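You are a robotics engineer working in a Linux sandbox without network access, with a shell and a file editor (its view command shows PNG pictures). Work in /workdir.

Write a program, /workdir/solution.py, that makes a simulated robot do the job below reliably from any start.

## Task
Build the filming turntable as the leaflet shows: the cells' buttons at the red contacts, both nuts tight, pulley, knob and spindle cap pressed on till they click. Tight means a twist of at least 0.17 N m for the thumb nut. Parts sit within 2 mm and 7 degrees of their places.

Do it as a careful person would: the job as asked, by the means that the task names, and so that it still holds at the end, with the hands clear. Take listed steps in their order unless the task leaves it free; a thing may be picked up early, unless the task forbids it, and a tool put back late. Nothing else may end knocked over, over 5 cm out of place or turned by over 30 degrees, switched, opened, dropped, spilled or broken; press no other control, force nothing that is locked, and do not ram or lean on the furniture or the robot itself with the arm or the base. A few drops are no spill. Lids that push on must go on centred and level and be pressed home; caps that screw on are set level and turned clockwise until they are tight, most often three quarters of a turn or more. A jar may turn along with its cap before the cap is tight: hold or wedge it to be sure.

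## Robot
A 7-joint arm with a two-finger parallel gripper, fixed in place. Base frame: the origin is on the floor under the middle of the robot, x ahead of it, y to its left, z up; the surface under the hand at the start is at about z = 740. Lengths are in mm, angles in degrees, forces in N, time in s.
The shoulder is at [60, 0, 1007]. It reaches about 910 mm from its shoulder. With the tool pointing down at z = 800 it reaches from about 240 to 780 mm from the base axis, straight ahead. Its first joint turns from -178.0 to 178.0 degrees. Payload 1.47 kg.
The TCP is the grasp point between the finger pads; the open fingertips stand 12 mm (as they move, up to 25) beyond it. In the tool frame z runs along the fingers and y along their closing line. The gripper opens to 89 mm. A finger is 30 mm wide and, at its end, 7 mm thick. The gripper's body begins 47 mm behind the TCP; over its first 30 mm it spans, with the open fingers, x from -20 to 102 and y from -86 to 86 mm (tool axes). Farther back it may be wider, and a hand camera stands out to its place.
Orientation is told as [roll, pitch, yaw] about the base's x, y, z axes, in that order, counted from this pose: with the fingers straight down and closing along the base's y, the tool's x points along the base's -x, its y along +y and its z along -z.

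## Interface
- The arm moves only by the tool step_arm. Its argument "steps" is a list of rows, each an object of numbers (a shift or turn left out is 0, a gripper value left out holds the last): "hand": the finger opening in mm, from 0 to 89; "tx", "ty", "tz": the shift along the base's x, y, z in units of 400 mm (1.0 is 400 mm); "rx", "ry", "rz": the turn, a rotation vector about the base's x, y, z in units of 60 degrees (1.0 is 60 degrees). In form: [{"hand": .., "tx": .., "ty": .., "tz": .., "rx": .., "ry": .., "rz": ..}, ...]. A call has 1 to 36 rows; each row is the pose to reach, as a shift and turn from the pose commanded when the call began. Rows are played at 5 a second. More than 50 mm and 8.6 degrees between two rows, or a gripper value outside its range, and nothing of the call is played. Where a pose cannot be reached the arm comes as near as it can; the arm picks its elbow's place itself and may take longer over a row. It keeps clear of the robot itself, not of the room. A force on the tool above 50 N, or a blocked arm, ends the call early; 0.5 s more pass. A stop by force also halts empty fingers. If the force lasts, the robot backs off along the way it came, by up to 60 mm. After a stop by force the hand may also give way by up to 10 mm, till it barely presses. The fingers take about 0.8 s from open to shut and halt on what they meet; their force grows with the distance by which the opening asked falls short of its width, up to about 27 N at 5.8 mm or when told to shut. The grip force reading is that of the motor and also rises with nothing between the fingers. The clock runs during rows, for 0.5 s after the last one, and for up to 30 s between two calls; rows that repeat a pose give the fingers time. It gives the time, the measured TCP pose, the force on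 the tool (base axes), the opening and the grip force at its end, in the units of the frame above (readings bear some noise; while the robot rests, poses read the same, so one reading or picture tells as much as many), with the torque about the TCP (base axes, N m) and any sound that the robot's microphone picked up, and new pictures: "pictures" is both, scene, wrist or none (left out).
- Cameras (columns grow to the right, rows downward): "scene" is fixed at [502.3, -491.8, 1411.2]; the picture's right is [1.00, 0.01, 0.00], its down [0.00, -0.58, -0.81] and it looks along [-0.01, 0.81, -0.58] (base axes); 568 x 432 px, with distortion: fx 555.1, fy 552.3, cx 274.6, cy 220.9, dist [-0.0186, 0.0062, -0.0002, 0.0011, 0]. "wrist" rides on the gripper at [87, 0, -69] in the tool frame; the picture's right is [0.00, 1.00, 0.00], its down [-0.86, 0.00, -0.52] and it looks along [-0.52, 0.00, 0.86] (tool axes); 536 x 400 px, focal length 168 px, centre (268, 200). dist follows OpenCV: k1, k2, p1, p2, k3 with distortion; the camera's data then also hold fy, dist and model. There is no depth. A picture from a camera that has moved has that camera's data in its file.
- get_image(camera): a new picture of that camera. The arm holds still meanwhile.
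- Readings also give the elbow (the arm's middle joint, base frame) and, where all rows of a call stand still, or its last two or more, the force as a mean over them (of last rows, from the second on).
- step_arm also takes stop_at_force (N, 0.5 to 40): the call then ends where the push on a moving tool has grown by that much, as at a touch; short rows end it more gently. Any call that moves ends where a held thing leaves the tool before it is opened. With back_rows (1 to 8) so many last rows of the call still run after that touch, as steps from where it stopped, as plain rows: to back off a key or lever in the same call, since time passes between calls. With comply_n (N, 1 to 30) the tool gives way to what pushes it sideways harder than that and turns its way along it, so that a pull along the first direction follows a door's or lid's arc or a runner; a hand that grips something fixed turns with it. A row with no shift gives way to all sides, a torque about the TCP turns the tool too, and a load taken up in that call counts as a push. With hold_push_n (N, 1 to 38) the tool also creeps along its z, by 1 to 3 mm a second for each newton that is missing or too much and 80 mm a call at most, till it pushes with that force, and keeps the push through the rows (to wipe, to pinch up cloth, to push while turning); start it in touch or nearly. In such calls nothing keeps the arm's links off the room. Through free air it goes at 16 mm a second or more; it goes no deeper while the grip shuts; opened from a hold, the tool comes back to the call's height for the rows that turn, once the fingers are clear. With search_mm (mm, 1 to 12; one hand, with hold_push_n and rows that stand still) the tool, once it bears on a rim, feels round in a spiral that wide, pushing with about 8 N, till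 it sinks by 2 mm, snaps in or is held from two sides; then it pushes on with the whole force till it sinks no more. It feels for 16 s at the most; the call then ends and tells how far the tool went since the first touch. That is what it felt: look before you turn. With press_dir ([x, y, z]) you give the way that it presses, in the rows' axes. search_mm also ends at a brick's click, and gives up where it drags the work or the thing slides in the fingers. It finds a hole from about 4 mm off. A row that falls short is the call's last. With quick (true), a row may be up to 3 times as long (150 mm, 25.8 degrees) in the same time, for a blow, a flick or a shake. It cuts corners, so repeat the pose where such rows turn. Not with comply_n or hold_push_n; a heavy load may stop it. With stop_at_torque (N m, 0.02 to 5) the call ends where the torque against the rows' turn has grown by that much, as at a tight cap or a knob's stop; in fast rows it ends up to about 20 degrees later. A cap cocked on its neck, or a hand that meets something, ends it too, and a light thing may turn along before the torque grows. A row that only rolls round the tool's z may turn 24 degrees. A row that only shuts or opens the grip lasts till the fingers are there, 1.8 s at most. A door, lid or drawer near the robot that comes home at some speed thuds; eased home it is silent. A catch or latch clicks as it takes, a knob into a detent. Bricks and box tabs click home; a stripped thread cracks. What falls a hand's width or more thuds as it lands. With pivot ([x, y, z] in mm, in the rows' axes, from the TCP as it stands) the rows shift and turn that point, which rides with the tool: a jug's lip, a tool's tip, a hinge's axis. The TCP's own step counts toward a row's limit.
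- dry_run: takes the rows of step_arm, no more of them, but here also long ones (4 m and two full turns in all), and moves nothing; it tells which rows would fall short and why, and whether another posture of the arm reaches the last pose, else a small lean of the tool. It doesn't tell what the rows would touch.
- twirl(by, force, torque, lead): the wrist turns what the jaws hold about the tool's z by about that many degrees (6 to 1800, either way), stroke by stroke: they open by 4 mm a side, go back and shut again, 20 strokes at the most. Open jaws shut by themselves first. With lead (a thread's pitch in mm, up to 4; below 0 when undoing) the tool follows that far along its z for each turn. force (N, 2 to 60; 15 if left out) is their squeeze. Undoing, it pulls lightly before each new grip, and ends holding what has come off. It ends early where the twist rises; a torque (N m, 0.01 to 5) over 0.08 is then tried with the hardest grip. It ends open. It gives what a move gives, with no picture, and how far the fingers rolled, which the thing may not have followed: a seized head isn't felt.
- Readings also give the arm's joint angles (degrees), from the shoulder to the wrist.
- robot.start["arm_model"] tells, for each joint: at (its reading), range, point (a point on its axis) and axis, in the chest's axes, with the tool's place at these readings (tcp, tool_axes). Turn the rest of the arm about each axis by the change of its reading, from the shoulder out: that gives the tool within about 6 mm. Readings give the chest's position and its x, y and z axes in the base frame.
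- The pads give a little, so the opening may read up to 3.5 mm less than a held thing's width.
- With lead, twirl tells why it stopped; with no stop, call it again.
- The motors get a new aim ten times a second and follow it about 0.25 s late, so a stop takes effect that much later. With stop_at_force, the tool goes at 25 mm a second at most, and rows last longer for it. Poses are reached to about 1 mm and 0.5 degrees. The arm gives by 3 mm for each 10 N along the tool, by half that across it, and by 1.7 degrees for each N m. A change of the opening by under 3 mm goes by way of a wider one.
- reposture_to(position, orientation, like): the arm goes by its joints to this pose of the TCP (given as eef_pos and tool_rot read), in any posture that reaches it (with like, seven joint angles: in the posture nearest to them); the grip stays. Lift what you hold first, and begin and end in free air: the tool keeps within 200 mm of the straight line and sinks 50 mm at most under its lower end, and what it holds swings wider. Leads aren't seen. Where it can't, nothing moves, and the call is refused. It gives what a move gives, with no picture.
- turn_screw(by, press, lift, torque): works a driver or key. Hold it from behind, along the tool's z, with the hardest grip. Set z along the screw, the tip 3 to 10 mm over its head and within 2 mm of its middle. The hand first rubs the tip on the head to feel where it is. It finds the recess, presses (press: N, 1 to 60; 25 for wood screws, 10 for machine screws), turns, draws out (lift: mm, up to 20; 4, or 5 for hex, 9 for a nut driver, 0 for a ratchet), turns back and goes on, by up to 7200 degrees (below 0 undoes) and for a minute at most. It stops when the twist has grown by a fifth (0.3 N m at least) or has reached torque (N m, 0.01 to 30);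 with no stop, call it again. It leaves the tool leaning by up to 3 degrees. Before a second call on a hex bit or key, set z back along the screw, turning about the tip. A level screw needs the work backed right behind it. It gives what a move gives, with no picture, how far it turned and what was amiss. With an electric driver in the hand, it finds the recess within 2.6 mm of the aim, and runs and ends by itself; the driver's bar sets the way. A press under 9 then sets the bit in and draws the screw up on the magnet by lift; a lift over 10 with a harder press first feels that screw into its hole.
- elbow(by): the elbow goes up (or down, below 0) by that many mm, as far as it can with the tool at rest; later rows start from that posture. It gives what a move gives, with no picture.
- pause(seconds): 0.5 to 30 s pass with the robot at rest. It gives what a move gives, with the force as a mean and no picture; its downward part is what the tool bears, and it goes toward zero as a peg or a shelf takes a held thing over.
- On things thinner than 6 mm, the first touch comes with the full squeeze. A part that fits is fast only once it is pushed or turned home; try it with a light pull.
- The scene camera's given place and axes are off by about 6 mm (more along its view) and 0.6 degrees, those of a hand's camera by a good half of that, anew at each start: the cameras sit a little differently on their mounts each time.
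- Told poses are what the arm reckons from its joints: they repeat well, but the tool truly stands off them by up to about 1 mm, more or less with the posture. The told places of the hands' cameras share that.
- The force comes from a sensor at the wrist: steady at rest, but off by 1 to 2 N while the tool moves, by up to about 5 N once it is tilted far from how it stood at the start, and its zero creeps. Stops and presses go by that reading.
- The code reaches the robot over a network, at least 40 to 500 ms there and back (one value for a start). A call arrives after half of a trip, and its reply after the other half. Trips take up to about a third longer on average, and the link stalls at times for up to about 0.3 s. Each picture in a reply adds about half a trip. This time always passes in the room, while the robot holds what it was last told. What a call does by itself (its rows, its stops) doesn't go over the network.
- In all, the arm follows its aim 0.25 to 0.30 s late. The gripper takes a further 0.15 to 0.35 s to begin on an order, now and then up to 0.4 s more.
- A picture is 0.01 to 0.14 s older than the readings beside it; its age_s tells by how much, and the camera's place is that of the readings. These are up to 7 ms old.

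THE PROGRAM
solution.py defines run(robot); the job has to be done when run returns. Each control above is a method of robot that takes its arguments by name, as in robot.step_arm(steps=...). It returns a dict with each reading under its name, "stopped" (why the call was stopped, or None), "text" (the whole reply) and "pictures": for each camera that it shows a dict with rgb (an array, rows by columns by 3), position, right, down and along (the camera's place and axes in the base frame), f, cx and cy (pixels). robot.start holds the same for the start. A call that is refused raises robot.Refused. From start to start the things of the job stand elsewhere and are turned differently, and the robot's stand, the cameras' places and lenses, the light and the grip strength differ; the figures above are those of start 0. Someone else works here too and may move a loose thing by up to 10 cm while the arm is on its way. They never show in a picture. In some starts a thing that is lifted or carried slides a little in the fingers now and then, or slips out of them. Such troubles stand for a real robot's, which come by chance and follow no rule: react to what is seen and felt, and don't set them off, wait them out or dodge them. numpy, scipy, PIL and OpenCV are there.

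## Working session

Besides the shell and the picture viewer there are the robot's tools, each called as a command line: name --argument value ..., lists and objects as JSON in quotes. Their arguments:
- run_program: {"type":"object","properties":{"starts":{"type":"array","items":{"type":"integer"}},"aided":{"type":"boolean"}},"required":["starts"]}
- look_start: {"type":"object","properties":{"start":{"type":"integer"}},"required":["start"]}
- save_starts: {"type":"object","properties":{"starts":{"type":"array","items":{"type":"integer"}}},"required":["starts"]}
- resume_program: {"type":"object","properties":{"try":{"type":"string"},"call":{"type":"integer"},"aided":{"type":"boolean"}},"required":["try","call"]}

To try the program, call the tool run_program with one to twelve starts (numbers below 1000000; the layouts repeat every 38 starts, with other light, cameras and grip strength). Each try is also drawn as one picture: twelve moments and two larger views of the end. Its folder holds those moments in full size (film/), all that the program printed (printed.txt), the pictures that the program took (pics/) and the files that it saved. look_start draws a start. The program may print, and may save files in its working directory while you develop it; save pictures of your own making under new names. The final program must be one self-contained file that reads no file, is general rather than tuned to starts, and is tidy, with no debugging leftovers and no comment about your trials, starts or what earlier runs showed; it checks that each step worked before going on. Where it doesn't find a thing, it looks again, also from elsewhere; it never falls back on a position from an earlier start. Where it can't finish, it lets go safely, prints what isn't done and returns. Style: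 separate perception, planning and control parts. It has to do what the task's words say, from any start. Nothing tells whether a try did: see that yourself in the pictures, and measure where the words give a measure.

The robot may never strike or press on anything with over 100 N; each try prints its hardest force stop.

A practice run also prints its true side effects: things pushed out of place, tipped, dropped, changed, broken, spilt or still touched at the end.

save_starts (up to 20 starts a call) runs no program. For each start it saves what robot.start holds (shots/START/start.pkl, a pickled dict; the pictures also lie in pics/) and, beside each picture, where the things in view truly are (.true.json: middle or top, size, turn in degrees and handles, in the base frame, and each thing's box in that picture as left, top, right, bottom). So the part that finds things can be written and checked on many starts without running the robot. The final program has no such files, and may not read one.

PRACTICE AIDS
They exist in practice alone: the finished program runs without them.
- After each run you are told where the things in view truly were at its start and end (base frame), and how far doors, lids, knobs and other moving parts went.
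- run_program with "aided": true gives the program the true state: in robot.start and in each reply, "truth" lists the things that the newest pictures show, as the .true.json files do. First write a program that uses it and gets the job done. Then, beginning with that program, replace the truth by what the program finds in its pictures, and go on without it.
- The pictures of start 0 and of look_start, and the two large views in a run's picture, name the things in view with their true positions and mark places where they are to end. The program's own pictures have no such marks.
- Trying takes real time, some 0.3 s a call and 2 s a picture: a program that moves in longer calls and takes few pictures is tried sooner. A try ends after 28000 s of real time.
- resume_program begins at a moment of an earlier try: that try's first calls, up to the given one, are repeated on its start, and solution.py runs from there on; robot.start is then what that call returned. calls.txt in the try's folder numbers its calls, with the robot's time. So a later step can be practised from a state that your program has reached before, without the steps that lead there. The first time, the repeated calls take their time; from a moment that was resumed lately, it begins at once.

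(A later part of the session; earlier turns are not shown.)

```bash
cd /workdir && cat src/e_reach.py src/f_plan.py
```

```text
# ======================================================================================================================
# Planning: reach
# ======================================================================================================================

SHOULDER = np.array([60.0, 0.0, 1007.0])
ARM_SPAN = 642.0                     # shoulder to wrist, a little short of the stretched arm
WRIST_BACK, WRIST_ASIDE = 247.0, 76.0
TWIST_LIMIT = 155.0                  # of the last joint, counted from the camera facing away from the shoulder
FINGERS_DOWN = turn(Y * 180)


def azimuth(position):
    return heading(position - SHOULDER)


def stance(pose):
    """A tool pose as numbers that can be blended: distance, azimuth, height, outward and sideways lean, twist."""
    position, along = pose[:3, 3], pose[:3, 2]
    bearing = azimuth(position)
    axis = unit(np.cross(-Z, along)) * np.degrees(np.arccos(np.clip(-along[2], -1, 1)))
    twist = wrap(yaw_of(turn(-axis) @ pose) - bearing)
    return np.array([norm((position - SHOULDER)[:2]), bearing, position[2],
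                     -axis @ direction(bearing + 90), axis @ direction(bearing), twist])


def pose_of(distance, bearing, height, outward=0.0, sideways=0.0, twist=0.0):
    lean = turn(sideways * direction(bearing) - outward * direction(bearing + 90))
    position = SHOULDER * [1, 1, 0] + distance * direction(bearing) + Z * height
    return moved(lean @ turn(Z * (bearing + twist + 180)) @ FINGERS_DOWN, position)


def reachable(poses):
    """Which of these tool poses the arm reaches, short of its full stretch and of its last joint's ends."""
    along = poses[..., :3, 2]
    flange = poses[..., :3, 3] - WRIST_BACK * along - SHOULDER
    aside = unit(flange - (flange * along).sum(-1, keepdims=True) * along)
    twist = np.degrees(np.arccos(np.clip((aside * poses[..., :3, 0]).sum(-1), -1, 1)))
    return (norm(flange - WRIST_ASIDE * aside) < ARM_SPAN) & (twist < TWIST_LIMIT)


def blend(start, end, step=30.0, angle=7.5):
    """Poses from one to another that swing round the shoulder and keep the last joint off its ends."""
    first, last = stance(start), stance(end)
    change = last - first
    change[1] = wrap(change[1])
    length = norm(np.array([change[0], np.radians(change[1]) * max(first[0], last[0]), change[2]]))
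    turning = norm(change[3:5]) + abs(change[1] + change[5]) + np.radians(abs(change[1])) * norm(last[3:5])
    count = int(max(1, np.ceil(length / step), np.ceil(turning / angle)))
    return [pose_of(*(first + change * k / count)) for k in range(1, count)] + [end]


def line(start, end, step=30.0, angle=7.5):
    """Poses along the straight line from one to another."""
    way, swing = end[:3, 3] - start[:3, 3], turn_between(start, end)
    count = int(max(1, np.ceil(norm(way) / step), np.ceil(norm(swing) / angle)))
    return [frame((turn(swing * k / count) @ start)[:3, :3], start[:3, 3] + way * k / count)
            for k in range(1, count + 1)]


# ======================================================================================================================
# Planning: clearance, grips, viewpoints and paths
# ======================================================================================================================

class Relief:
    """The heights of all things round a place. What is above them can be reached straight from above."""

    def __init__(self, things, floor, middle, half=260.0, cell=1.0):
        self.corner, self.cell = middle[:2] - half, cell
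        size = int(2 * half / cell) + 1
        self.heights = np.full((size, size), floor, np.float32)
        for solid in solids_of(things):
            low = np.clip(self.index(solid.edges[:, 0].min(0)) - 1, 0, size)
            high = np.clip(self.index(solid.edges[:, 0].max(0)) + 2, 0, size)
            if len(solid.planes) and (high > low).all():
                cells = np.stack(np.meshgrid(*map(np.arange, low, high), 0, indexing='ij'), -1)[:, :, 0]
                bottom, top = solid.pierce(cells * cell + np.append(self.corner, 0), Z)
                part = self.heights[low[0]:high[0], low[1]:high[1]]
                part[:] = np.where(bottom < top, np.maximum(part, top), part)
        self.widened = {}

    def index(self, points):
        return np.rint((points[..., :2] - self.corner) / self.cell).astype(int)

    def gap(self, poses, points, margin):
        """For each pose, the least height of its points over anything within the margin of them."""
        if margin not in self.widened:
            steps = np.arange(-int(margin / self.cell), int(margin / self.cell) + 1) * self.cell
            self.widened[margin] = cv2.dilate(self.heights, np.uint8(np.hypot(*np.meshgrid(steps, steps)) <= margin))
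        gaps = [np.zeros(0)]
        for first in range(0, len(poses), 400):
            some = poses[first:first + 400]
            placed = points @ some[:, :3, :3].transpose(0, 2, 1) + some[:, None, :3, 3]
            cells = np.clip(self.index(placed), 0, len(self.heights) - 1)
            gaps.append((placed[..., 2] - self.widened[margin][cells[..., 0], cells[..., 1]]).min(1))
        return np.concatenate(gaps)


def twists(poses):
    """How far the camera is turned from facing away from the shoulder."""
    return np.abs(wrap(heading(poses[..., :3, 0]) - azimuth(poses[..., :3, 3])))


def raised(poses, by):
    return shift(z=by) @ poses


@dataclass
class Grip:
    """A tool pose in a thing's frame, the width held and a cost that grows as the hold gets worse."""
    tool: np.ndarray
    width: float
    cost: float
    rank: int


@functools.cache
def grips(kind):
    """All the ways to hold a kind in which the pads cover enough of it and the fingers touch nothing else of it."""
    own = Relief([Thing(kind, np.eye(4))], -100.0, np.zeros(3), 110.0, 0.5)
    found = []
    for rank, hold in enumerate(HOLDS[kind]):
        band, tip = np.linspace(hold.low, hold.high, 21)[:, None] * Z, fingertip(hold.width)
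        depths = np.linspace(hold.least + 0.8, hold.high - hold.low + 2, 5)
        tried = []
        for yaw, pitch, roll, slide, depth in itertools.product(
                hold.yaws, hold.pitches, hold.rolls, hold.slide, depths):
            sunk = depth + hold.width / 2 * np.sin(np.radians(abs(roll)))
            tool = (shift(z=hold.high) @ turn(Z * yaw) @ turn(X * roll) @ turn(Y * pitch) @ FINGERS_DOWN
                    @ shift(-slide, 0, sunk - tip))
            sides = [apply(inverse(tool), band + direction(yaw + 90.0) * side * hold.width / 2) for side in (-1, 1)]
            covered = min(np.mean((np.abs(side[:, 0]) < 13.5) & (side[:, 2] < tip - 0.5)) for side in sides)
            if covered * (hold.high - hold.low) >= hold.least:
                cost = 3 * (1 - covered) + abs(pitch) / 8 + abs(roll) / 3 + abs(slide) / 10 + 3 * rank
                tried.append(Grip(tool, hold.width, cost, rank))
        clear = own.gap(np.array([grip.tool for grip in tried]), finger_points(hold.width + 4.5), 0.5) > 0.9
        found += [grip for grip, fine in zip(tried, clear) if fine]
    return found


def own_turns(kind, any_yaw=False):
    """The turns that bring a kind onto itself; or all that keep it level."""
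    yaws = range(0, 360, 15 if any_yaw else kind.symmetry or 15)
    axis, angles = {CELL: (X, range(-24, 25, 4)), BALL: (Y, range(-48, 49, 8))}.get(kind, (X, [0]))
    middle = shift(z=kind.height / 2)
    return np.array([middle @ turn(Z * yaw) @ turn(axis * angle) @ inverse(middle) for angle in angles for yaw in yaws])


def hand_costs(tools, widths, relief, spare):
    """What it costs to have the fingers at these poses, shut and open by the spare width; inf where they can't be."""
    costs = np.where(reachable(tools) & reachable(raised(tools, 55.0)), tilt_of(tools) / 12 + twists(tools) / 200, np.inf)
    for width in np.unique(widths):
        fingers = np.concatenate([finger_points(width), finger_points(width + spare)])
        for points, margin, above, penalty in ((fingers, 1.0, 0.9, np.inf), (body_points(width + spare), 8.0, 4.0, np.inf),
                                               (fingers, 2.3, 0.9, 2.5), (fingers, 4.5, 0.9, 1.0), (fingers, 1.0, 1.9, 0.8)):
            some = np.flatnonzero(np.isfinite(costs) & (widths == width))
            costs[some[relief.gap(tools[some], points, margin) < above]] += penalty
    return costs


def best_tools(pose, turns, options, relief, spare, sweep=0):
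    """For each grip, the cheapest tool pose that holds a thing so at this pose or a turn of it, and its cost.

    With a sweep, the hand must be able to go on clockwise through that many of the turns."""
    tools = pose @ turns[None] @ np.array([grip.tool for grip in options])[:, None]
    widths = np.repeat([grip.width for grip in options], len(turns))
    costs = hand_costs(tools.reshape(-1, 4, 4), widths, relief, spare).reshape(len(options), -1)
    costs = np.max([np.roll(costs, k, 1) for k in range(sweep + 1)], 0)
    return tools[np.arange(len(options)), costs.argmin(1)], costs.min(1)


PICK_SPARE, RELEASE_SPARE = 8.0, 4.5
NUT_STROKE = 90


@dataclass
class Transfer:
    """How a thing is taken and put: the tool's poses in its frame where it lies and where it goes."""
    take: np.ndarray
    put: np.ndarray
    width: float
    cost: float


def plan_transfer(thing, goal, others, table, exact=True):
    """The best grip that suits both where a thing lies and its goal, or None.

    An exact transfer ends at a seat; any other leaves the thing level, turned any way."""
    kind = thing.kind
    here, there = Relief(others, table, thing.position), Relief(others, table, goal[:3, 3])
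    options = sorted((grip for grip in grips(kind) if not (exact and kind is BOARD and grip.rank)),
                     key=lambda grip: grip.cost)
    sweep = NUT_STROKE // 15 if exact and kind is NUT else 0
    best = None
    for first in range(0, len(options), 40):
        some = options[first:first + 40]
        if best and best.cost < some[0].cost + 1:
            break
        takes, take_costs = best_tools(thing.pose, own_turns(kind), some, here, PICK_SPARE)
        if np.isfinite(take_costs).any():
            puts, put_costs = best_tools(goal, own_turns(kind, not exact), some, there, RELEASE_SPARE, sweep)
            costs = take_costs + put_costs + [grip.cost for grip in some]
            k = costs.argmin()
            if costs[k] < (best.cost if best else np.inf):
                best = Transfer(inverse(thing.pose) @ takes[k], inverse(goal) @ puts[k], some[k].width, costs[k])
    return best


HOOK_WIDTH = 78.0


def plan_hook(cover, others, table):
    """A tool pose with the open fingers' corners behind the cover's far edge and the way to draw it in, or None."""
    away = cover.pose[:3, 1] * np.sign(cover.pose[:3, 1] @ direction(azimuth(cover.position)))
    tools = []
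    for lean, gap in itertools.product(range(8, 57, 4), (4, 6)):
        corner = cover.position + away * (27 + gap + 6 * np.tan(np.radians(lean))) - Z * 2
        tools.append(shift(*corner) @ turn(Z * heading(away)) @ turn(Y * (180 - lean)) @ turn(Z * 180)
                     @ shift(15, 0, -fingertip(HOOK_WIDTH)))
    tools = np.array(tools)
    costs = hand_costs(tools, np.full(len(tools), HOOK_WIDTH), Relief(others + [cover], table, cover.position), 0.0)
    return (tools[costs.argmin()], -away) if np.isfinite(costs.min()) else None


def free_spots(kind, things, ground, table, near):
    """Poses on the bare table and in easy reach where a kind can wait, the best first."""
    relief = Relief(things, table, ground.mean(0), 600.0, 3.0)
    room = ndimage.distance_transform_edt(relief.heights <= table) * relief.cell - kind.radius
    hull = cv2.convexHull(ground[:, :2].astype(np.float32))
    spots = []
    for distance, bearing in itertools.product(range(330, 640, 15), np.arange(-50, 50, 2.0) + azimuth(ground.mean(0))):
        point = pose_of(distance, bearing, table)[:3, 3]
        if cv2.pointPolygonTest(hull, tuple(point[:2]), True) > kind.radius / 2 + 10:
            spare = room[tuple(np.clip(relief.index(point), 0, len(room) - 1))]
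            if spare > 8:
                spots.append((norm(point - near) / 30 - min(spare, 40), shift(*point)))
    return [pose for _, pose in sorted(spots, key=lambda spot: spot[0])]


def within_reach(pose):
    """The pose, drawn in toward the shoulder as far as need be."""
    inward = -direction(azimuth(pose[:3, 3]))
    return next((moved(pose, inward * by) for by in range(0, 150, 3) if reachable(moved(pose, inward * by))), pose)


def safe_height(poses, things, table, width, load):
    """The height of the TCP at which hand and load clear all things, small unknown ones too, at all these poses."""
    poses = np.array(poses)
    relief = Relief(things, table + 20, poses[:, :3, 3].mean(0), apart(poses[0], poses[-1]) / 2 + 450, 3.0)
    points = np.concatenate([finger_points(width)[::3], body_points(width), load])
    return (poses[:, 2, 3] + 11 - relief.gap(poses, points, 10.0)).max()


def route(start, end, things, table, width, load):
    """Poses from start to end: straight up, across above all things and straight down, with a rest at each corner."""
    height = max(safe_height([start] + blend(start, end, 8.0, 4.0), things, table, width, load), min(start[2, 3], end[2, 3]))
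    first, last = (within_reach(raised(pose, max(0.0, height - pose[2, 3]))) for pose in (start, end))
    up = line(start, first, 20.0) + [first] if first[2, 3] > start[2, 3] + 1 else []
    down = [last] * 2 + line(last, end, 15.0) if last[2, 3] > end[2, 3] + 1 else [end]
    return up + [within_reach(pose) for pose in blend(first, last, 42.0)] + down


def viewpoint(target, things, table, camera, start, height, aside):
    """A free tool pose, not far from the start, from which the camera looks down on the target."""
    relief = Relief(things, table + 22, target, 400.0, 3.0)
    bearing = azimuth(target)
    poses, costs = [], []
    for lean, twist, up, back in itertools.product((0, 12, 24, 36), range(-120, 121, 30), (0, 25, 55, 90), (0, 35, 70, 110)):
        tool = pose_of(0.0, bearing, 0.0, lean, 0.0, twist)
        eye = target - direction(bearing) * back + direction(bearing + 90) * aside + Z * (height + up)
        tool = moved(tool, eye - (tool @ camera)[:3, 3])
        x, y, z = apply(inverse(tool @ camera), target)
        if abs(x) < 0.9 * z and -0.7 * z < y < 0.05 * z:
            poses.append(tool)
            costs.append(up / 25 + back / 25 + lean / 30 + abs(twist - stance(start)[5]) / 150)
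    poses = np.array(poses)
    fine = reachable(poses) & (relief.gap(poses, np.concatenate([finger_points(OPEN), body_points(OPEN)]), 9.0) > 8)
    if not fine.any():
        raise Trouble('there is no room to look at a place')
    return poses[np.argmin(np.where(fine, costs, np.inf))]
```

```bash
cd /workdir && cat src/g_arm.py; cat mk.sh exp.py tmp/restore.py
```

```text
# ======================================================================================================================
# Control
# ======================================================================================================================

class Arm:
    """Plays poses on the robot and keeps its latest readings. `aim` is the pose that the robot was last told."""

    def __init__(self, robot):
        self.robot = robot
        self.mount = np.eye(4)
        self.sounds = []
        self.read(robot.start)
        self.aim = self.pose
        self.camera = inverse(self.pose) @ self.view().told

    def read(self, reply):
        self.reply = reply
        rotation = Rotation.from_euler('xyz', reply['tool_rot'], degrees=True).as_matrix()
        self.pose = frame(rotation @ FINGERS_DOWN[:3, :3], reply['eef_pos'])
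        self.width = reply['gripper_width']
        self.force = np.array(reply['ft_force'])
        self.torque = np.array(reply['torque'])
        self.stopped = reply['stopped']
        self.sounds += re.findall(r'snap|click|pop|crack', ' '.join(re.findall(r'heard:.*', reply['text'])))
        log('    ', reply['time'], self.pose[:3, 3], 'w', self.width, 'F', self.force, 'T', self.torque, (self.stopped or '')[:70], *re.findall(r'(?im)^.*(?:heard|reach|went).*$', reply['text']))  #DEV

    def call(self, control, **arguments):
        try:
            self.read(getattr(self.robot, control)(**arguments))
        except self.robot.Refused as refusal:
            raise Trouble(f'the robot refused a move: {refusal}') from refusal

    def view(self):
        return View(self.reply['pictures']['wrist'], self.pose, self.width, self.mount)

    def rows(self, poses, hands):
        rows = []
        for pose, hand in zip(poses, hands if isinstance(hands, list) else [hands] * len(poses)):
            values = np.concatenate([(pose[:3, 3] - self.aim[:3, 3]) / 400, turn_between(self.aim, pose) / 60])
            rows.append(dict(zip(('tx', 'ty', 'tz', 'rx', 'ry', 'rz'), values.tolist())))
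            if hand is not None:
                rows[-1]['hand'] = float(np.clip(hand, 0, OPEN))
        return rows

    def play(self, poses, hands=None, **options):
        """One call of step_arm. Where it did not play out, the aim is worked out from the reading."""
        self.call('step_arm', steps=self.rows(poses, hands), **options)
        if self.stopped and "on the row's line" in self.stopped:
            path = np.array([pose for a, b in zip([self.aim] + poses, poses) for pose in line(a, b, 0.1, 0.3)])
            self.aim = path[np.argmin(norm(path[:, :3, 3] - self.pose[:3, 3]) + 50 * norm(path[:, :3, 0] - self.pose[:3, 0]))]
        elif self.stopped or 'out of reach' in self.reply['text']:
            self.aim = self.pose
        else:
            self.aim = poses[-1]

    def follow(self, poses, hand=None, look=False):
        """Plays any number of poses through free air; returns the view from the last if asked to look."""
        poses = poses + poses[-1:] * 2
        while poses:
            count = 1
            while count < min(len(poses), 36) and norm(turn_between(self.aim, poses[count])) < 160:
                count += 1
            now, poses = poses[:count], poses[count:]
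            self.play(now, hand, **({'pictures': 'wrist'} if look and not poses else {}))
            if self.stopped:
                raise Trouble('the arm was ' + self.stopped)
            miss = norm(self.pose[:3, 3] - now[-1][:3, 3])
            if miss > 25:
                raise Trouble('the arm fell short of a pose')
        if miss > 1.8:
            log('  resync', miss)  #DEV
            self.aim = self.pose
        return self.view() if look else None

    def feel(self, goal, force, step):
        """Goes straight to a pose in rows of that step, unless it is pushed back by that force; says whether it was."""
        poses = line(self.aim, goal, max(step, norm(goal[:3, 3] - self.aim[:3, 3]) / 34))
        self.play(poses + poses[-1:], stop_at_force=force)
        return bool(self.stopped)

    def rise(self, by):
        self.follow(line(self.aim, within_reach(raised(self.aim, by)), 7.0))

    def grip(self, hand):
        self.play([self.aim] * 2, hand)

    def search(self, force, width):
        """Feels round for the way down and pushes on, then takes the push off again."""
        self.play([self.aim] * 5, hold_push_n=force, search_mm=width, press_dir=[0, 0, -1])
        if not self.stopped:
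            self.play(line(self.aim, raised(self.aim, 0.6 * max(self.force[2], 0)), 3.0))
        self.aim = self.pose

    def unwind(self):
        """Turns the last joint away from its ends."""
        self.follow(line(self.aim, self.aim @ turn(Z * -0.3 * self.reply['joint angles'][6])))

    def raise_elbow(self):
        """Brings the elbow back over the line from the shoulder to the wrist if it has drifted aside."""
        side = direction(azimuth(apply(self.pose, -Z * WRIST_BACK)) + 90)
        if abs((self.reply['elbow'] - SHOULDER) @ side) > 70:
            self.call('elbow', by=150)
#!/bin/bash
cd /workdir; cat src/[a-z]_*.py > lib.py; cp lib.py solution.py
"""usage: exp.py RUN STATE script  -> solution.py = lib + restore(robot) + script"""
import sys,base64,subprocess
subprocess.run('./mk.sh')
run,state,script=sys.argv[1:4]
blob=base64.b64encode(open(f'runs/{run}/state{int(state):02d}.pkl','rb').read()).decode()
lib=open('lib.py').read()
open('solution.py','w').write(lib+f'''

import base64
ST=pickle.loads(base64.b64decode("{blob}"))
'''+open('tmp/restore.py').read()+open(script).read())
KINDS={k.name:k for k in list(KIT)+[BASE,TRAY,LEAFLET]}
def restore(robot):
    if 'wrist' not in (robot.start.get('pictures') or {}):
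        robot.start=dict(robot.start); robot.start['pictures']=robot.get_image(camera='wrist')['pictures']
    b=Builder(robot); n=b.bench
    b.arm.mount[:]=ST['mount']; n.table=ST['table']; n.base=Thing(BASE,ST['base'])
    n.fixtures=[Thing(KINDS[k],p,s) for k,p,s in ST['fixtures']]; n.loose=[Thing(KINDS[k],p,s) for k,p,s in ST['loose']]
    n.filled=[SEATS[k] for k in ST['filled']]
    n.ground=ST.get('ground',NO_LOAD)
    return b
```

```bash
cd /workdir && sed -n 1,230p src/h_job.py
```

```text
# ======================================================================================================================
# The job
# ======================================================================================================================

SEARCH_ORDER = (PLATTER, RISER, DRIVE, COVER, CELL, BOARD, IDLER, KNOB, NUT, BEARING, CAP, PULLEY, MOTOR, BALL)
TABLE_GUESS = 740.0
NO_LOAD = np.zeros((0, 3))

# Tours of the camera over the table: its height, and its places to the right of the base and beyond it.
TOURS = [(230, [(-330, -190), (-165, -190), (0, -190), (165, -190), (330, -190),
                (400, -10), (230, -10), (60, -10), (-130, -10), (-320, -10)]),
         (185, [(-400, -80), (-400, -250), (-250, -290), (-90, -260), (80, -290), (240, -260), (410, -290), (490, -130),
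                (470, 40), (320, -100), (300, 70), (150, -100), (150, 50), (0, -110), (-30, 50), (-170, -110),
                (-220, 50), (-400, 70)])]


class Bench:
    """What is known of the things on the table, and the looks that keep it up to date."""

    def __init__(self, arm):
        self.arm = arm
        self.table = TABLE_GUESS
        self.base = None
        self.fixtures, self.loose, self.filled = [], [], []
        self.refuted = []            # sightings that a close look or a grip has disproved
        self.ground = NO_LOAD        # points that are known to be on the table
        self.base_views = []         # the latest close views of the base

    def things(self, without=None):
        fitted = [Thing(seat.kind, self.base.pose @ seat.pose) for seat in self.filled]
        return [thing for thing in [self.base] + self.fixtures + fitted + self.loose if thing not in (None, without)]

    def go(self, pose, hand=None, look=False, load=NO_LOAD):
        self.arm.raise_elbow()
        width = max(hand or 0, self.arm.width)
        return self.arm.follow(route(self.arm.aim, pose, self.things(), self.table, width, load), hand, look)

    def hover(self, pose, least, hand=None, load=NO_LOAD):
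        """Goes above a pose, by that much at least and clear of all things, and returns the view from there."""
        height = safe_height([pose], self.things(), self.table, hand or self.arm.width, load)
        return self.go(within_reach(raised(pose, max(least, height - pose[2, 3]))), hand, True, load)

    def look_at(self, place, height=135.0):
        """Two views of a place from above."""
        return [self.go(viewpoint(place, self.things(), self.table, self.arm.camera, self.arm.aim, height, side * height / 4),
                        OPEN, True) for side in (-1, 1)]

    def find_base(self):
        for bearing in (40, 0, 75, -35):
            above = pose_of(430, bearing, self.table + 270, 22)
            views = [self.go(above, OPEN, True)]
            chart = Chart(views, self.table, SHOULDER + 580 * direction(bearing), 450, 3.0)
            tried = [assess(BASE, search(BASE, pose, views, (6, 6, 10, 0, 0, 3)), views) for pose in chart.places(BASE, 3)]
            base = max(tried, key=lambda thing: thing.score)
            if base.score > BASE.least:
                self.base = Thing(BASE, upright(*base.position[:2], self.table, yaw_of(base.pose)))
                return views[0]
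        raise Trouble('the base is not to be seen')

    def set_up(self):
        """Finds the base, feels its height and calibrates the camera on it."""
        self.arm.mount[:] = np.eye(4)
        overview = self.find_base()
        distance, bearing = stance(self.base.pose)[:2]
        views = [self.go(pose_of(distance - 75, bearing, self.table + 95, twist=twist), OPEN, True)
                 for twist in (-140, -70, 0, 70, 140)]
        self.base = calibrate(self.base.pose, views + [overview])
        if min(assess(BASE, self.base.pose, [view]).score for view in views) < 0.25:
            raise Trouble('the views of the base do not agree')
        spot = stance(self.base.pose @ shift(25, -45))
        lean = max(0.0, (spot[0] - 690) / 4)
        pads = shift(-15 * np.sign(lean), 0, fingertip(4))
        above = pose_of(*spot[:2], self.table + PLATE + 12, lean) @ inverse(pads)
        self.go(above, 4)
        if not self.arm.feel(raised(above, -30), 4, 1.0):
            raise Trouble('the base is not felt where it is seen')
        self.table = self.base.pose[2, 3] = (self.arm.pose @ pads)[2, 3] - PLATE
        self.base, self.base_views = calibrate(self.base.pose, views + [overview]), views[1:4]
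        log('table', self.table, 'base', self.base.position, yaw_of(self.base.pose), self.base.score, 'mount', self.arm.mount[:3, 3], [round(assess(BASE, self.base.pose, [v]).score, 2) for v in views])  #DEV

    def tour(self, height, stations):
        bearing = azimuth(self.base.position)
        views = []
        for along, across in stations:
            eye = self.base.position + direction(bearing - 90) * along + direction(bearing) * across
            pose = pose_of(max(norm((eye - SHOULDER)[:2]) - 50, 280), azimuth(eye), self.table + height - 97, 25)
            pose[2, 3] = max(pose[2, 3], safe_height([pose], self.things(), self.table, OPEN, NO_LOAD))
            views.append(self.go(within_reach(pose), OPEN, True))
        return views

    def survey(self, tour=TOURS[0]):
        """Looks over the whole table, drops the things that are gone and adds those that were not known."""
        views = self.tour(*tour)
        coarse = Chart(views, self.table, self.base.position, 560, 3.0)
        if not any(thing.kind is LEAFLET for thing in self.fixtures):
            self.fixtures += [thing for thing in [discover_leaflet(coarse, self.base)] if thing and thing.score > LEAFLET.least]
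        if not any(thing.kind is TRAY for thing in self.fixtures):
            self.fixtures += discover(coarse, TRAY, 1, self.things())
        log('  fixtures', [(t.kind.name, t.position, round(t.score, 2)) for t in self.fixtures])  #DEV
        for thing in list(self.loose):
            near = nearest(views, thing.pose)
            if len(near) > 1 and locate(thing.kind, thing.pose, near, self.things(thing), self.table).score < thing.kind.least / 2:
                log('  gone', thing.kind.name)  #DEV
                self.loose.remove(thing)
        chart = Chart(views, self.table, self.base.position, 600)
        self.look_for_missing(chart)
        sure = [thing for thing in self.things() if thing.kind in (BASE, TRAY) or thing.score > 0.6]
        self.ground = np.concatenate([self.ground] + [apply(thing.pose, thing.kind.edges[::20, 0]) for thing in sure])
        return chart

    def missing(self, kind):
        return KIT[kind] - sum(thing.kind is kind for thing in self.things())

    def look_for_missing(self, chart, kinds=SEARCH_ORDER, **options):
        for kind in kinds:
            if self.missing(kind) > 0:
                found = discover(chart, kind, self.missing(kind), self.things(), self.refuted, **options)
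                self.loose += found
                log('  found', kind.name, self.missing(kind), [(t.position, round(t.score, 2), round(tilt_of(t.pose))) for t in found])  #DEV

    def look_round(self, kind, places):
        """Looks for a thing that was moved or has fallen near one of these places."""
        for place in places:
            if self.missing(kind) > 0:
                place = np.append(place[:2], self.table)
                chart = Chart(self.look_at(place, 190.0), self.table, place, 180)
                self.look_for_missing(chart, [kind], extra_rests=(9.0,))

    def refute(self, thing):
        self.loose.remove(thing)
        self.refuted.append(thing)

    def inspect(self, target):
        """Takes two close looks at a loose thing and brings it and its neighbours up to date."""
        place = apply(target.pose, Z * target.kind.height / 2)
        views = self.look_at(place)
        for thing in list(self.loose):
            if thing is target or (apart(thing.pose, target.pose) < 50 + target.kind.radius + thing.kind.radius
                                   and len(nearest(views, thing.pose)) == 2):
                seen = locate(thing.kind, thing.pose, views, self.things(thing), self.table, 6.0)
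                log('  seen', thing.kind.name, seen.position, seen.position - thing.position, round(seen.score, 2), round(tilt_of(seen.pose)))  #DEV
                if seen.score > 0.8 * thing.kind.least:
                    thing.pose, thing.score = seen.pose, seen.score
                elif thing is target:
                    self.loose.remove(thing)
        self.look_for_missing(Chart(views, self.table, place, 130))
        return views

    def refit_base(self, views, extra):
        """Follows the base, which slides a little under the work."""
        others = solids_of([thing for thing in self.things() if thing.kind in KIT] + [extra], self.base.pose, 150)
        pose = search(BASE, self.base.pose, views, (4, 4, 0, 0, 0, 2), others, 4, 120)
        pose = fit(BASE, pose, views, (2, 2, 2, 0, 0, 1), others)
        log('  base', pose[:3, 3] - self.base.position, round(wrap(yaw_of(pose) - yaw_of(self.base.pose)), 2), [round(assess(BASE, pose, [v], others).score, 2) for v in views])  #DEV
        self.base.pose = upright(*pose[:2, 3], self.table, yaw_of(pose))

    def examine(self, seat):
        """Looks at a seat and returns what it holds, in the seat's frame."""
        kind = seat.kind
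        views = self.base_views = self.look_at(apply(self.base.pose @ seat.pose, Z * kind.height / 2))
        self.refit_base(views, Thing(kind, self.base.pose @ seat.pose))
        home = self.base.pose @ seat.pose
        others = solids_of(self.things(), home, 80)
        yaw = 3.0 * bool(kind.symmetry)
        pose = fit(kind, search(kind, home, views, (2, 2, 4, 0, 0, yaw), others, 4, 150), views, (2, 2, 2, 0, 0, yaw), others)
        seen = assess(kind, pose, views, others)
        log('  examined', apply(inverse(home), pose[:3, 3]), round(yaw_of(inverse(home) @ pose), 1), 'score', round(seen.score, 2), 'nominal', round(assess(kind, home, views, others).score, 2))  #DEV
        return Thing(kind, inverse(home) @ pose, seen.score)


class Lost(Trouble):
    """A held thing has left the fingers."""


class Builder:
    """Takes the parts to their seats, checks each and puts right what went wrong."""

    def __init__(self, robot):
        self.arm = Arm(robot)
        self.bench = Bench(self.arm)
        self.load = None             # the thing in the hand, with its pose in the tool frame
        self.load_width = 0.0
        self.trail = []              # the places that the load has passed

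    # Finding

    def fetch(self, kind):
        """A loose thing of the kind that a close look confirms, and the views of it."""
        bench = self.bench
        hunts = self.hunts(kind)
        for _ in range(14):
            known = [thing for thing in bench.loose if thing.kind is kind]
            if not known:
                if not next(hunts, False):
                    break
                continue
            thing = max(known, key=lambda each: each.score)
            views = bench.inspect(thing)
            if thing in bench.loose:
                return thing, views
            log('  not there', thing.position)  #DEV
            bench.refuted.append(thing)
            bench.look_round(kind, [thing.position])
        raise Trouble(f'the {kind.name} is not to be found')

    def hunts(self, kind):
        """Ever wider looks for a kind; yields after each."""
        bench = self.bench
        for thing in [thing for thing in bench.loose if tilt_of(thing.pose) > 3.5]:
            place = thing.position
            self.move_aside(thing)
            bench.look_round(kind, [place])
            yield True
        for tour in TOURS[::-1]:
            chart = bench.survey(tour)
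            yield True
            for _ in range(3):
                bench.look_for_missing(chart, [kind], lenience=0.4, extra_rests=(9.0,))
                yield True
            bench.refuted.clear()

    # Taking and carrying

    def load_points(self):
        return apply(self.load.pose, self.load.kind.edges[::5, 0])

    def check_load(self):
        self.trail.append(self.arm.pose[:3, 3])
```

```bash
cd /workdir && sed -n 230,490p src/h_job.py
```

```text
        self.trail.append(self.arm.pose[:3, 3])
        if self.arm.width < self.load_width - 3:
            raise Lost(f'the {self.load.kind.name} has left the fingers')

    def pick(self, thing, plan, views):
        arm, bench, kind = self.arm, self.bench, thing.kind
        view = bench.hover(thing.pose @ plan.take, 28, min(plan.width + PICK_SPARE + 14, OPEN))
        others = solids_of(bench.things(thing), thing.pose, 80)
        spread = (1, 1, 0, 0, 0, 1 * bool(kind.symmetry))
        log('  last look', np.round(rate(kind, thing.pose[None], [view], others), 2).ravel())  #DEV
        thing.pose = fit(kind, thing.pose, views + [view], spread, others, (1.5, 1.2))
        take = thing.pose @ plan.take
        arm.follow(line(arm.aim, within_reach(raised(take, arm.aim[2, 3] - take[2, 3])), 10.0), plan.width + PICK_SPARE)
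        if arm.feel(take, 4, 2.5) and arm.pose[2, 3] > take[2, 3] + 2:
            raise Trouble(f'the fingers met something above the {kind.name}')
        arm.grip(0)
        error = (inverse(arm.pose) @ thing.pose)[:3, 3] - inverse(plan.take)[:3, 3]
        log('  gripped', error, 'width', arm.width, plan.width)  #DEV
        if not -2.2 < arm.width - plan.width < 1.6:
            arm.grip(plan.width + PICK_SPARE)
            bench.loose.remove(thing)
            self.trail = [thing.position]
            raise Trouble(f'the fingers did not close on the {kind.name} as they should')
        bench.loose.remove(thing)
        self.load, self.load_width = Thing(kind, shift(*error * (1, 0, 1)) @ inverse(plan.put)), arm.width
        self.trail = []
        arm.rise(20)
        self.check_load()

    def carry(self, goal, least):
        """Brings the load above its goal and looks how it now lies in the fingers; returns the view."""
        view = self.bench.hover(goal @ inverse(self.load.pose), least, None, self.load_points())
        self.check_load()
        held, score = in_hand(self.load.kind, self.load.pose, view)
        log('  in hand', (held - self.load.pose)[:3, 3], turn_between(self.load.pose, held), round(score, 2))  #DEV
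        if score > 0.25:
            self.load.pose = held
        return view

    def release(self):
        self.check_load()
        self.arm.grip(self.load_width + RELEASE_SPARE + 0.5)
        self.load = None
        self.arm.rise(35)

    def put_down(self, goal):
        """Sets the load on the table."""
        self.carry(goal, 20)
        tool = goal @ inverse(self.load.pose)
        self.arm.feel(raised(tool, 10), 4, 4.0) or self.arm.feel(raised(tool, -8), 3, 1.0)
        kind = self.load.kind
        self.release()
        self.bench.loose.append(Thing(kind, goal, 1.0))

    def move_aside(self, thing, depth=2):
        """Puts a thing level on a free spot in easy reach, after clearing away what hinders that."""
        bench = self.bench
        log('  move aside', thing.kind.name)  #DEV
        for _ in range(3):
            views = bench.inspect(thing)
            if thing not in bench.loose:
                return
            spots = free_spots(thing.kind, bench.things(), bench.ground, bench.table, thing.position)[:40:13]
            for spot in spots * (not self.burdens(thing)):
                plan = plan_transfer(thing, spot, bench.things(thing), bench.table, False)
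                if plan:
                    self.pick(thing, plan, views)
                    return self.put_down(spot)
            hindrance = self.hindrance(thing, spots[0], False) if spots and depth else None
            if not hindrance:
                break
            self.move_aside(hindrance, depth - 1)
        raise Trouble(f'the {thing.kind.name} cannot be taken where it lies')

    def burdens(self, thing):
        """The loose things that lie on a thing."""
        relief = Relief([thing], -np.inf, thing.position, 160.0)
        return [other for other in self.bench.loose if other is not thing and other.position[2] > thing.position[2] + 2
                and relief.gap(other.pose[None], other.kind.edges[:, 0], 0.0)[0] < 8]

    def hindrance(self, thing, goal, exact):
        """The loose thing that has to go first for a thing to be taken to a goal, or None if that would not help."""
        bench = self.bench
        burdens = self.burdens(thing)
        if burdens:
            return burdens[0]
        near = sorted((other for other in bench.loose if other is not thing),
                      key=lambda other: min(apart(other.pose, thing.pose), apart(other.pose, goal)) - other.kind.radius)[:4]
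        for gone in [[other] for other in near] + [near]:
            if plan_transfer(thing, goal, [other for other in bench.things(thing) if other not in gone], bench.table, exact):
                return gone[0]
        return None

    def draw_in(self, cover, goal):
        """Slides the cover along the tray's rails toward the robot, till it can be gripped."""
        arm, bench = self.arm, self.bench
        hook = plan_hook(cover, bench.things(cover), bench.table)
        if not hook:
            raise Trouble('the cover is out of reach')
        tool, way = hook
        fixed = [thing for thing in bench.things() if thing not in bench.loose]
        plans = {by: plan_transfer(Thing(COVER, moved(cover.pose, way * by)), goal, fixed, bench.table) for by in range(12, 70, 8)}
        by = min(plans, key=lambda each: plans[each].cost if plans[each] else 100 - each / 10)
        log('  draw', {k: p and round(p.cost, 1) for k, p in plans.items()})  #DEV
        swept = Relief([Thing(COVER, moved(cover.pose, way * step)) for step in (0, by / 2, by + 5)], -np.inf, cover.position)
        for other in bench.loose:
            if other is not cover and other.kind.height + other.position[2] > cover.position[2] - 2 \
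                    and np.isfinite(swept.gap(other.pose[None], other.kind.edges[:, 0], 6.0)[0]):
                return self.move_aside(other)
        bench.hover(tool, 25, HOOK_WIDTH)
        if arm.feel(tool, 4, 2.0):
            raise Trouble('the fingers met something behind the cover')
        blocked = arm.feel(moved(tool, way * (by + 4)), 7, 2.5)
        drawn = (arm.pose[:3, 3] - tool[:3, 3]) @ way - 4
        arm.follow([moved(arm.aim, -3 * way)])
        arm.rise(30)
        cover.pose = moved(cover.pose, way * max(drawn, 0))
        if blocked:
            raise Trouble('the cover caught on something')

    # Fitting

    def insert(self, seat, goal):
        """Lowers the load onto its seat; `goal` is the tool's pose when it is home."""
        arm, kind = self.arm, seat.kind
        arm.sounds.clear()

        def home():
            log('  depth', self.bench.base.pose[:3, :3].T @ (arm.pose[:3, 3] - goal[:3, 3]), arm.sounds)  #DEV
            self.check_load()
            if kind in SNAPPING:
                return arm.sounds[-1:] in (['snap'], ['click'])
            return arm.pose[2, 3] - goal[2, 3] < {NUT: 7.3, BALL: BALL_FALL + 3}.get(kind, 2.0)

        end = raised(goal, BALL_FALL if kind is BALL else -7)
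        if arm.feel(raised(goal, seat.entry + 5), 5, 4.0) and arm.pose[2, 3] > goal[2, 3] + seat.entry + 12:
            raise Trouble(f'the {kind.name} met something above its seat')
        arm.feel(end, 5, 1.2)
        for force, width in ((11, 3), (14, 5), (18, 5)):
            if home():
                return
            arm.search(force, width)
        if not home():
            raise Trouble(f'the {kind.name} does not go home')

    def screw(self, seat):
        """Turns the nut down stroke by stroke with a light grip, then tightens it with a hard one."""
        arm = self.arm
        axis = shift(*(arm.pose @ self.load.pose)[:3, 3])
        start, floor = arm.pose, (self.bench.base.pose @ seat.pose)[2, 3] - axis[2, 3]
        soft, wide = self.load_width - 2.5, self.load_width + RELEASE_SPARE + 0.5

        def turned(angle, total):
            return raised(axis @ turn(Z * -angle) @ inverse(axis) @ start, max(floor, -NUT_LEAD * total / 360) - 1.0)

        def stroke(first, last, total, step):
            count = int(np.ceil(abs(last - first) / step))
            return [turned(angle, total) for angle in np.linspace(first, last, count + 1)[1:]]

        total = angle = 0.0
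        for _ in range(60):
            arm.play(stroke(angle, NUT_STROKE, total, 8.0), stop_at_torque=0.1)
            reached = -wrap(yaw_of(arm.aim) - yaw_of(start)) if arm.stopped else NUT_STROKE
            total, angle = total + reached - angle, reached
            log('  stroke', total, angle, arm.torque[2])  #DEV
            self.check_load()
            if arm.stopped:
                break
            back = stroke(angle, 0.0, total, 8.0)
            arm.play([arm.aim] + back + back[-1:] * 2, [wide] * (len(back) + 2) + [soft])
            angle = 0.0
        for _ in range(4):
            back = stroke(angle, 0.0, total, 8.0)
            arm.play([arm.aim] + back + back[-1:] * 2, [wide] * (len(back) + 2) + [0])
            rest = arm.torque[2]
            arm.play(stroke(0.0, 50.0, total, 1.5), stop_at_torque=0.25)
            angle = -wrap(yaw_of(arm.aim) - yaw_of(start))
            log('  tighten', angle, arm.torque[2] - rest, arm.stopped)  #DEV
            if arm.stopped:
                return
        raise Trouble('the thumb nut does not get tight')

    def install(self, seat):
        """One attempt to fill a seat; says whether it did, or only made way for that."""
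        bench, kind = self.bench, seat.kind
        thing, views = self.fetch(kind)
        goal = bench.base.pose @ raised(seat.pose, BALL_FALL * (kind is BALL))
        askew = tilt_of(thing.pose) > 3.5
        plan = None if askew or self.burdens(thing) else plan_transfer(thing, goal, bench.things(thing), bench.table)
        if not plan:
            hindrance = None if askew else self.hindrance(thing, goal, True)
            if not hindrance and kind is COVER and not askew and thing.position[2] > bench.table + 12:
                self.draw_in(thing, goal)
            else:
                self.move_aside(hindrance or thing)
            return False
        log('  plan', plan.cost, stance(thing.pose @ plan.take), stance(goal @ plan.put), inverse(plan.take)[:3, 3])  #DEV
        self.pick(thing, plan, views)
        view = self.carry(bench.base.pose @ seat.pose, seat.entry + 14)
        bench.refit_base(bench.base_views[-2:] + [view], Thing(kind, self.arm.pose @ self.load.pose))
        self.insert(seat, bench.base.pose @ seat.pose @ inverse(self.load.pose))
        if kind is NUT:
            self.screw(seat)
        self.release()
        bench.examine(seat)
        bench.filled.append(seat)
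        return True

    def recover(self):
        """Frees the hand after a mishap and looks for what it lost."""
        arm, bench, load = self.arm, self.bench, self.load
        arm.feel(within_reach(raised(arm.aim, 30)), 25, 4.0)
        if load and arm.width > self.load_width - 3:
            for spot in free_spots(load.kind, bench.things(), bench.ground, bench.table, arm.pose[:3, 3])[:1]:
                self.put_down(spot @ turn(Z * (yaw_of(arm.pose @ load.pose) + azimuth(spot[:3, 3]) - azimuth(arm.pose[:3, 3]))))
        elif load:
            self.load = None
            first, last = self.trail[0], self.trail[-1]
            bench.refuted.clear()
            bench.look_round(load.kind, np.linspace(first, last, 1 + int(norm(last - first) / 110 + 0.5)))

    def persist(self, step, *arguments):
        """Tries a step till it says that it is done."""
        for _ in range(7):
            try:
                if step(*arguments) is not False:
                    return
            except Trouble as trouble:
                print('Trying again:', trouble)
                log('!! trouble', trouble)  #DEV
                self.recover()
        raise Trouble('too many attempts')

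    def build(self):
        bench = self.bench
        self.arm.unwind()
        self.persist(bench.set_up)
        self.persist(bench.survey)
        self.assemble()

    def assemble(self):
        bench = self.bench
        for step in STEPS:
            for seat in sorted(step, key=lambda each: -stance(bench.base.pose @ each.pose)[0]):
                if seat not in bench.filled:
                    log('==', seat.kind.name, self.arm.reply['time'])  #DEV
                    dump(self)  #DEV
                    self.persist(self.install, seat)
        self.arm.rise(60)


def run(robot):
    try:
        Builder(robot).build()
    except Trouble as trouble:
        print('Not done:', trouble)
```

```bash
cd /workdir && ./mk.sh && cat geo.py | head -50; cat tmp/t8.py; ls shots | head -60; python -m pyflakes lib.py 2>&1 | head
```

```text
import numpy as np, cv2, json, pickle
def cam_load(p):
    c=json.load(open(p.replace('.png','.json')))
    for k in ('position','right','down','along'): c[k]=np.array(c[k],float)
    c['rgb']=cv2.imread(p)[:,:,::-1].copy()
    return c
def K(c): return np.array([[c['f'],0,c['cx']],[0,c.get('fy',c['f']),c['cy']],[0,0,1.]])
def proj(c,P):
    P=np.asarray(P,float); R=np.array([c['right'],c['down'],c['along']])
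    q=(P.reshape(-1,3)-c['position'])@R.T
    d=np.array(c.get('dist',np.zeros(5)),float)
    u,_=cv2.projectPoints(q,np.zeros(3),np.zeros(3),K(c),d)
    return u.reshape(P.shape[:-1]+(2,))
def ray(c,uv):
    uv=np.asarray(uv,float); d=np.array(c.get('dist',np.zeros(5)),float)
    n=cv2.undistortPoints(uv.reshape(-1,1,2),K(c),d).reshape(-1,2)
    r=n[:,:1]*c['right']+n[:,1:]*c['down']+c['along']
    return r.reshape(uv.shape[:-1]+(3,))
def onz(c,uv,z):
    r=ray(c,uv); return c['position']+r*((z-c['position'][2])/r[...,2:])
def truth(i):
    th={}
    for c in ('scene','wrist'):
        for t in json.load(open(f'shots/{i}/pics/000_{c}.true.json'))['things']:
            th[(t['name'],tuple(t.get('centre',t.get('top'))))]=t
    return list(th.values())
from dev import *
import sys
t0=time.time(); print({k.name[-5:]:len(grips(k)) for k in KIT},time.time()-t0)
for s in map(int,sys.argv[1:]):
    things=inv(s); base=things[0]; o=[]; t0=time.time(); placed=[]
    for st in SEATS:
        c=[t for t in things if t.kind is st.kind and t not in placed]
        if not c: continue
        t=c[0]; goal=base.pose@raised(st.pose,st.drop); p=plan_transfer(t,goal,[x for x in things if x is not t],740)
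        o.append('%s %s'%(st.kind.name.split()[0][:4],'NONE r%d'%norm((t.position-SHOULDER)[:2]) if p is None else '%.1f/%d/%d'%(p.cost,tilt_of(t.pose@p.take),tilt_of(goal@p.put))))
        t.pose=goal; placed.append(t)
    print(s,'|'.join(o),'%ds'%(time.time()-t0),flush=True)
0
1
10
11
12
13
14
15
16
17
18
19
2
20
21
22
23
24
25
26
27
28
29
3
30
31
32
33
34
35
36
37
38
39
4
5
6
7
8
9
python3.13: No module named pyflakes
```

run_program --starts '[6]'

```text
start 6: the program ran to its end; ended at 1375 s after 437 calls; force stops 0; side effects: none; picture: runs/015_start6/film.png
truly, at the start (base frame, mm): turntable base middle [378.0, 449.0, 773.0], turned -46.0 degrees; small motor middle [571.0, 33.0, 752.0], turned -80.0 degrees; idler wheel middle [127.0, 519.0, 747.0], turned 145.0 degrees; thrust bearing middle [255.0, 405.0, 744.0], turned -119.0 degrees; drive wheel middle [61.0, 442.0, 748.0], turned -13.0 degrees; steel ball middle [125.0, 380.0, 748.0], turned 143.0 degrees; steel ball middle [394.0, 227.0, 748.0], turned 53.0 degrees; steel ball middle [664.0, 286.0, 748.0], turned 32.0 degrees; steel ball middle [479.0, 114.0, 748.0], turned 0.0 degrees; cell cover middle [596.0, 285.0, 759.0], turned -45.0 degrees; control board middle [503.0, 307.0, 759.0], turned 70.0 degrees; turntable platter middle [224.0, 605.0, 747.0], turned -43.0 degrees; walnut riser middle [78.0, 637.0, 757.0], turned 139.0 degrees; drive pulley middle [387.0, 291.0, 746.0], turned 81.0 degrees; teal cell middle [490.0, 238.0, 757.0], turned -45.0 degrees; teal cell middle [549.0, 179.0, 757.0], turned -45.0 degrees
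truly, at the end (base frame, mm): turntable base middle [378.0, 449.0, 773.0], turned -46.0 degrees; small motor middle [385.0, 442.0, 762.0], turned 134.0 degrees; idler wheel middle [371.0, 456.0, 774.0], turned -170.0 degrees; drive wheel middle [341.0, 486.0, 775.0], turned -45.0 degrees; steel ball middle [396.0, 486.0, 776.0], turned 112.0 degrees; steel ball middle [341.0, 542.0, 776.0], turned 62.0 degrees; steel ball middle [286.0, 487.0, 776.0], turned 39.0 degrees; steel ball middle [479.0, 114.0, 748.0], turned 0.0 degrees; cell cover middle [455.0, 419.0, 777.0], turned 134.0 degrees; control board middle [407.0, 365.0, 769.0], turned -46.0 degrees; turntable platter middle [224.0, 605.0, 747.0], turned -43.0 degrees; walnut riser middle [78.0, 637.0, 757.0], turned 139.0 degrees; drive pulley middle [385.0, 442.0, 773.0], turned -112.0 degrees; teal cell middle [444.0, 410.0, 763.0], turned -46.0 degrees; thumb nut middle [485.0, 388.0, 785.0], turned 89.0 degrees; thumb nut middle [423.0, 451.0, 785.0], turned -63.0 degrees
Trying again: the pulley does not go home
Trying again: the arm fell short of a pose
Trying again: the arm fell short of a pose
Trying again: the arm fell short of a pose
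Trying again: the arm fell short of a pose
Trying again: the arm fell short of a pose
Trying again: the arm fell short of a pose
Trying again: the arm fell short of a pose
Not done: too many attempts
```

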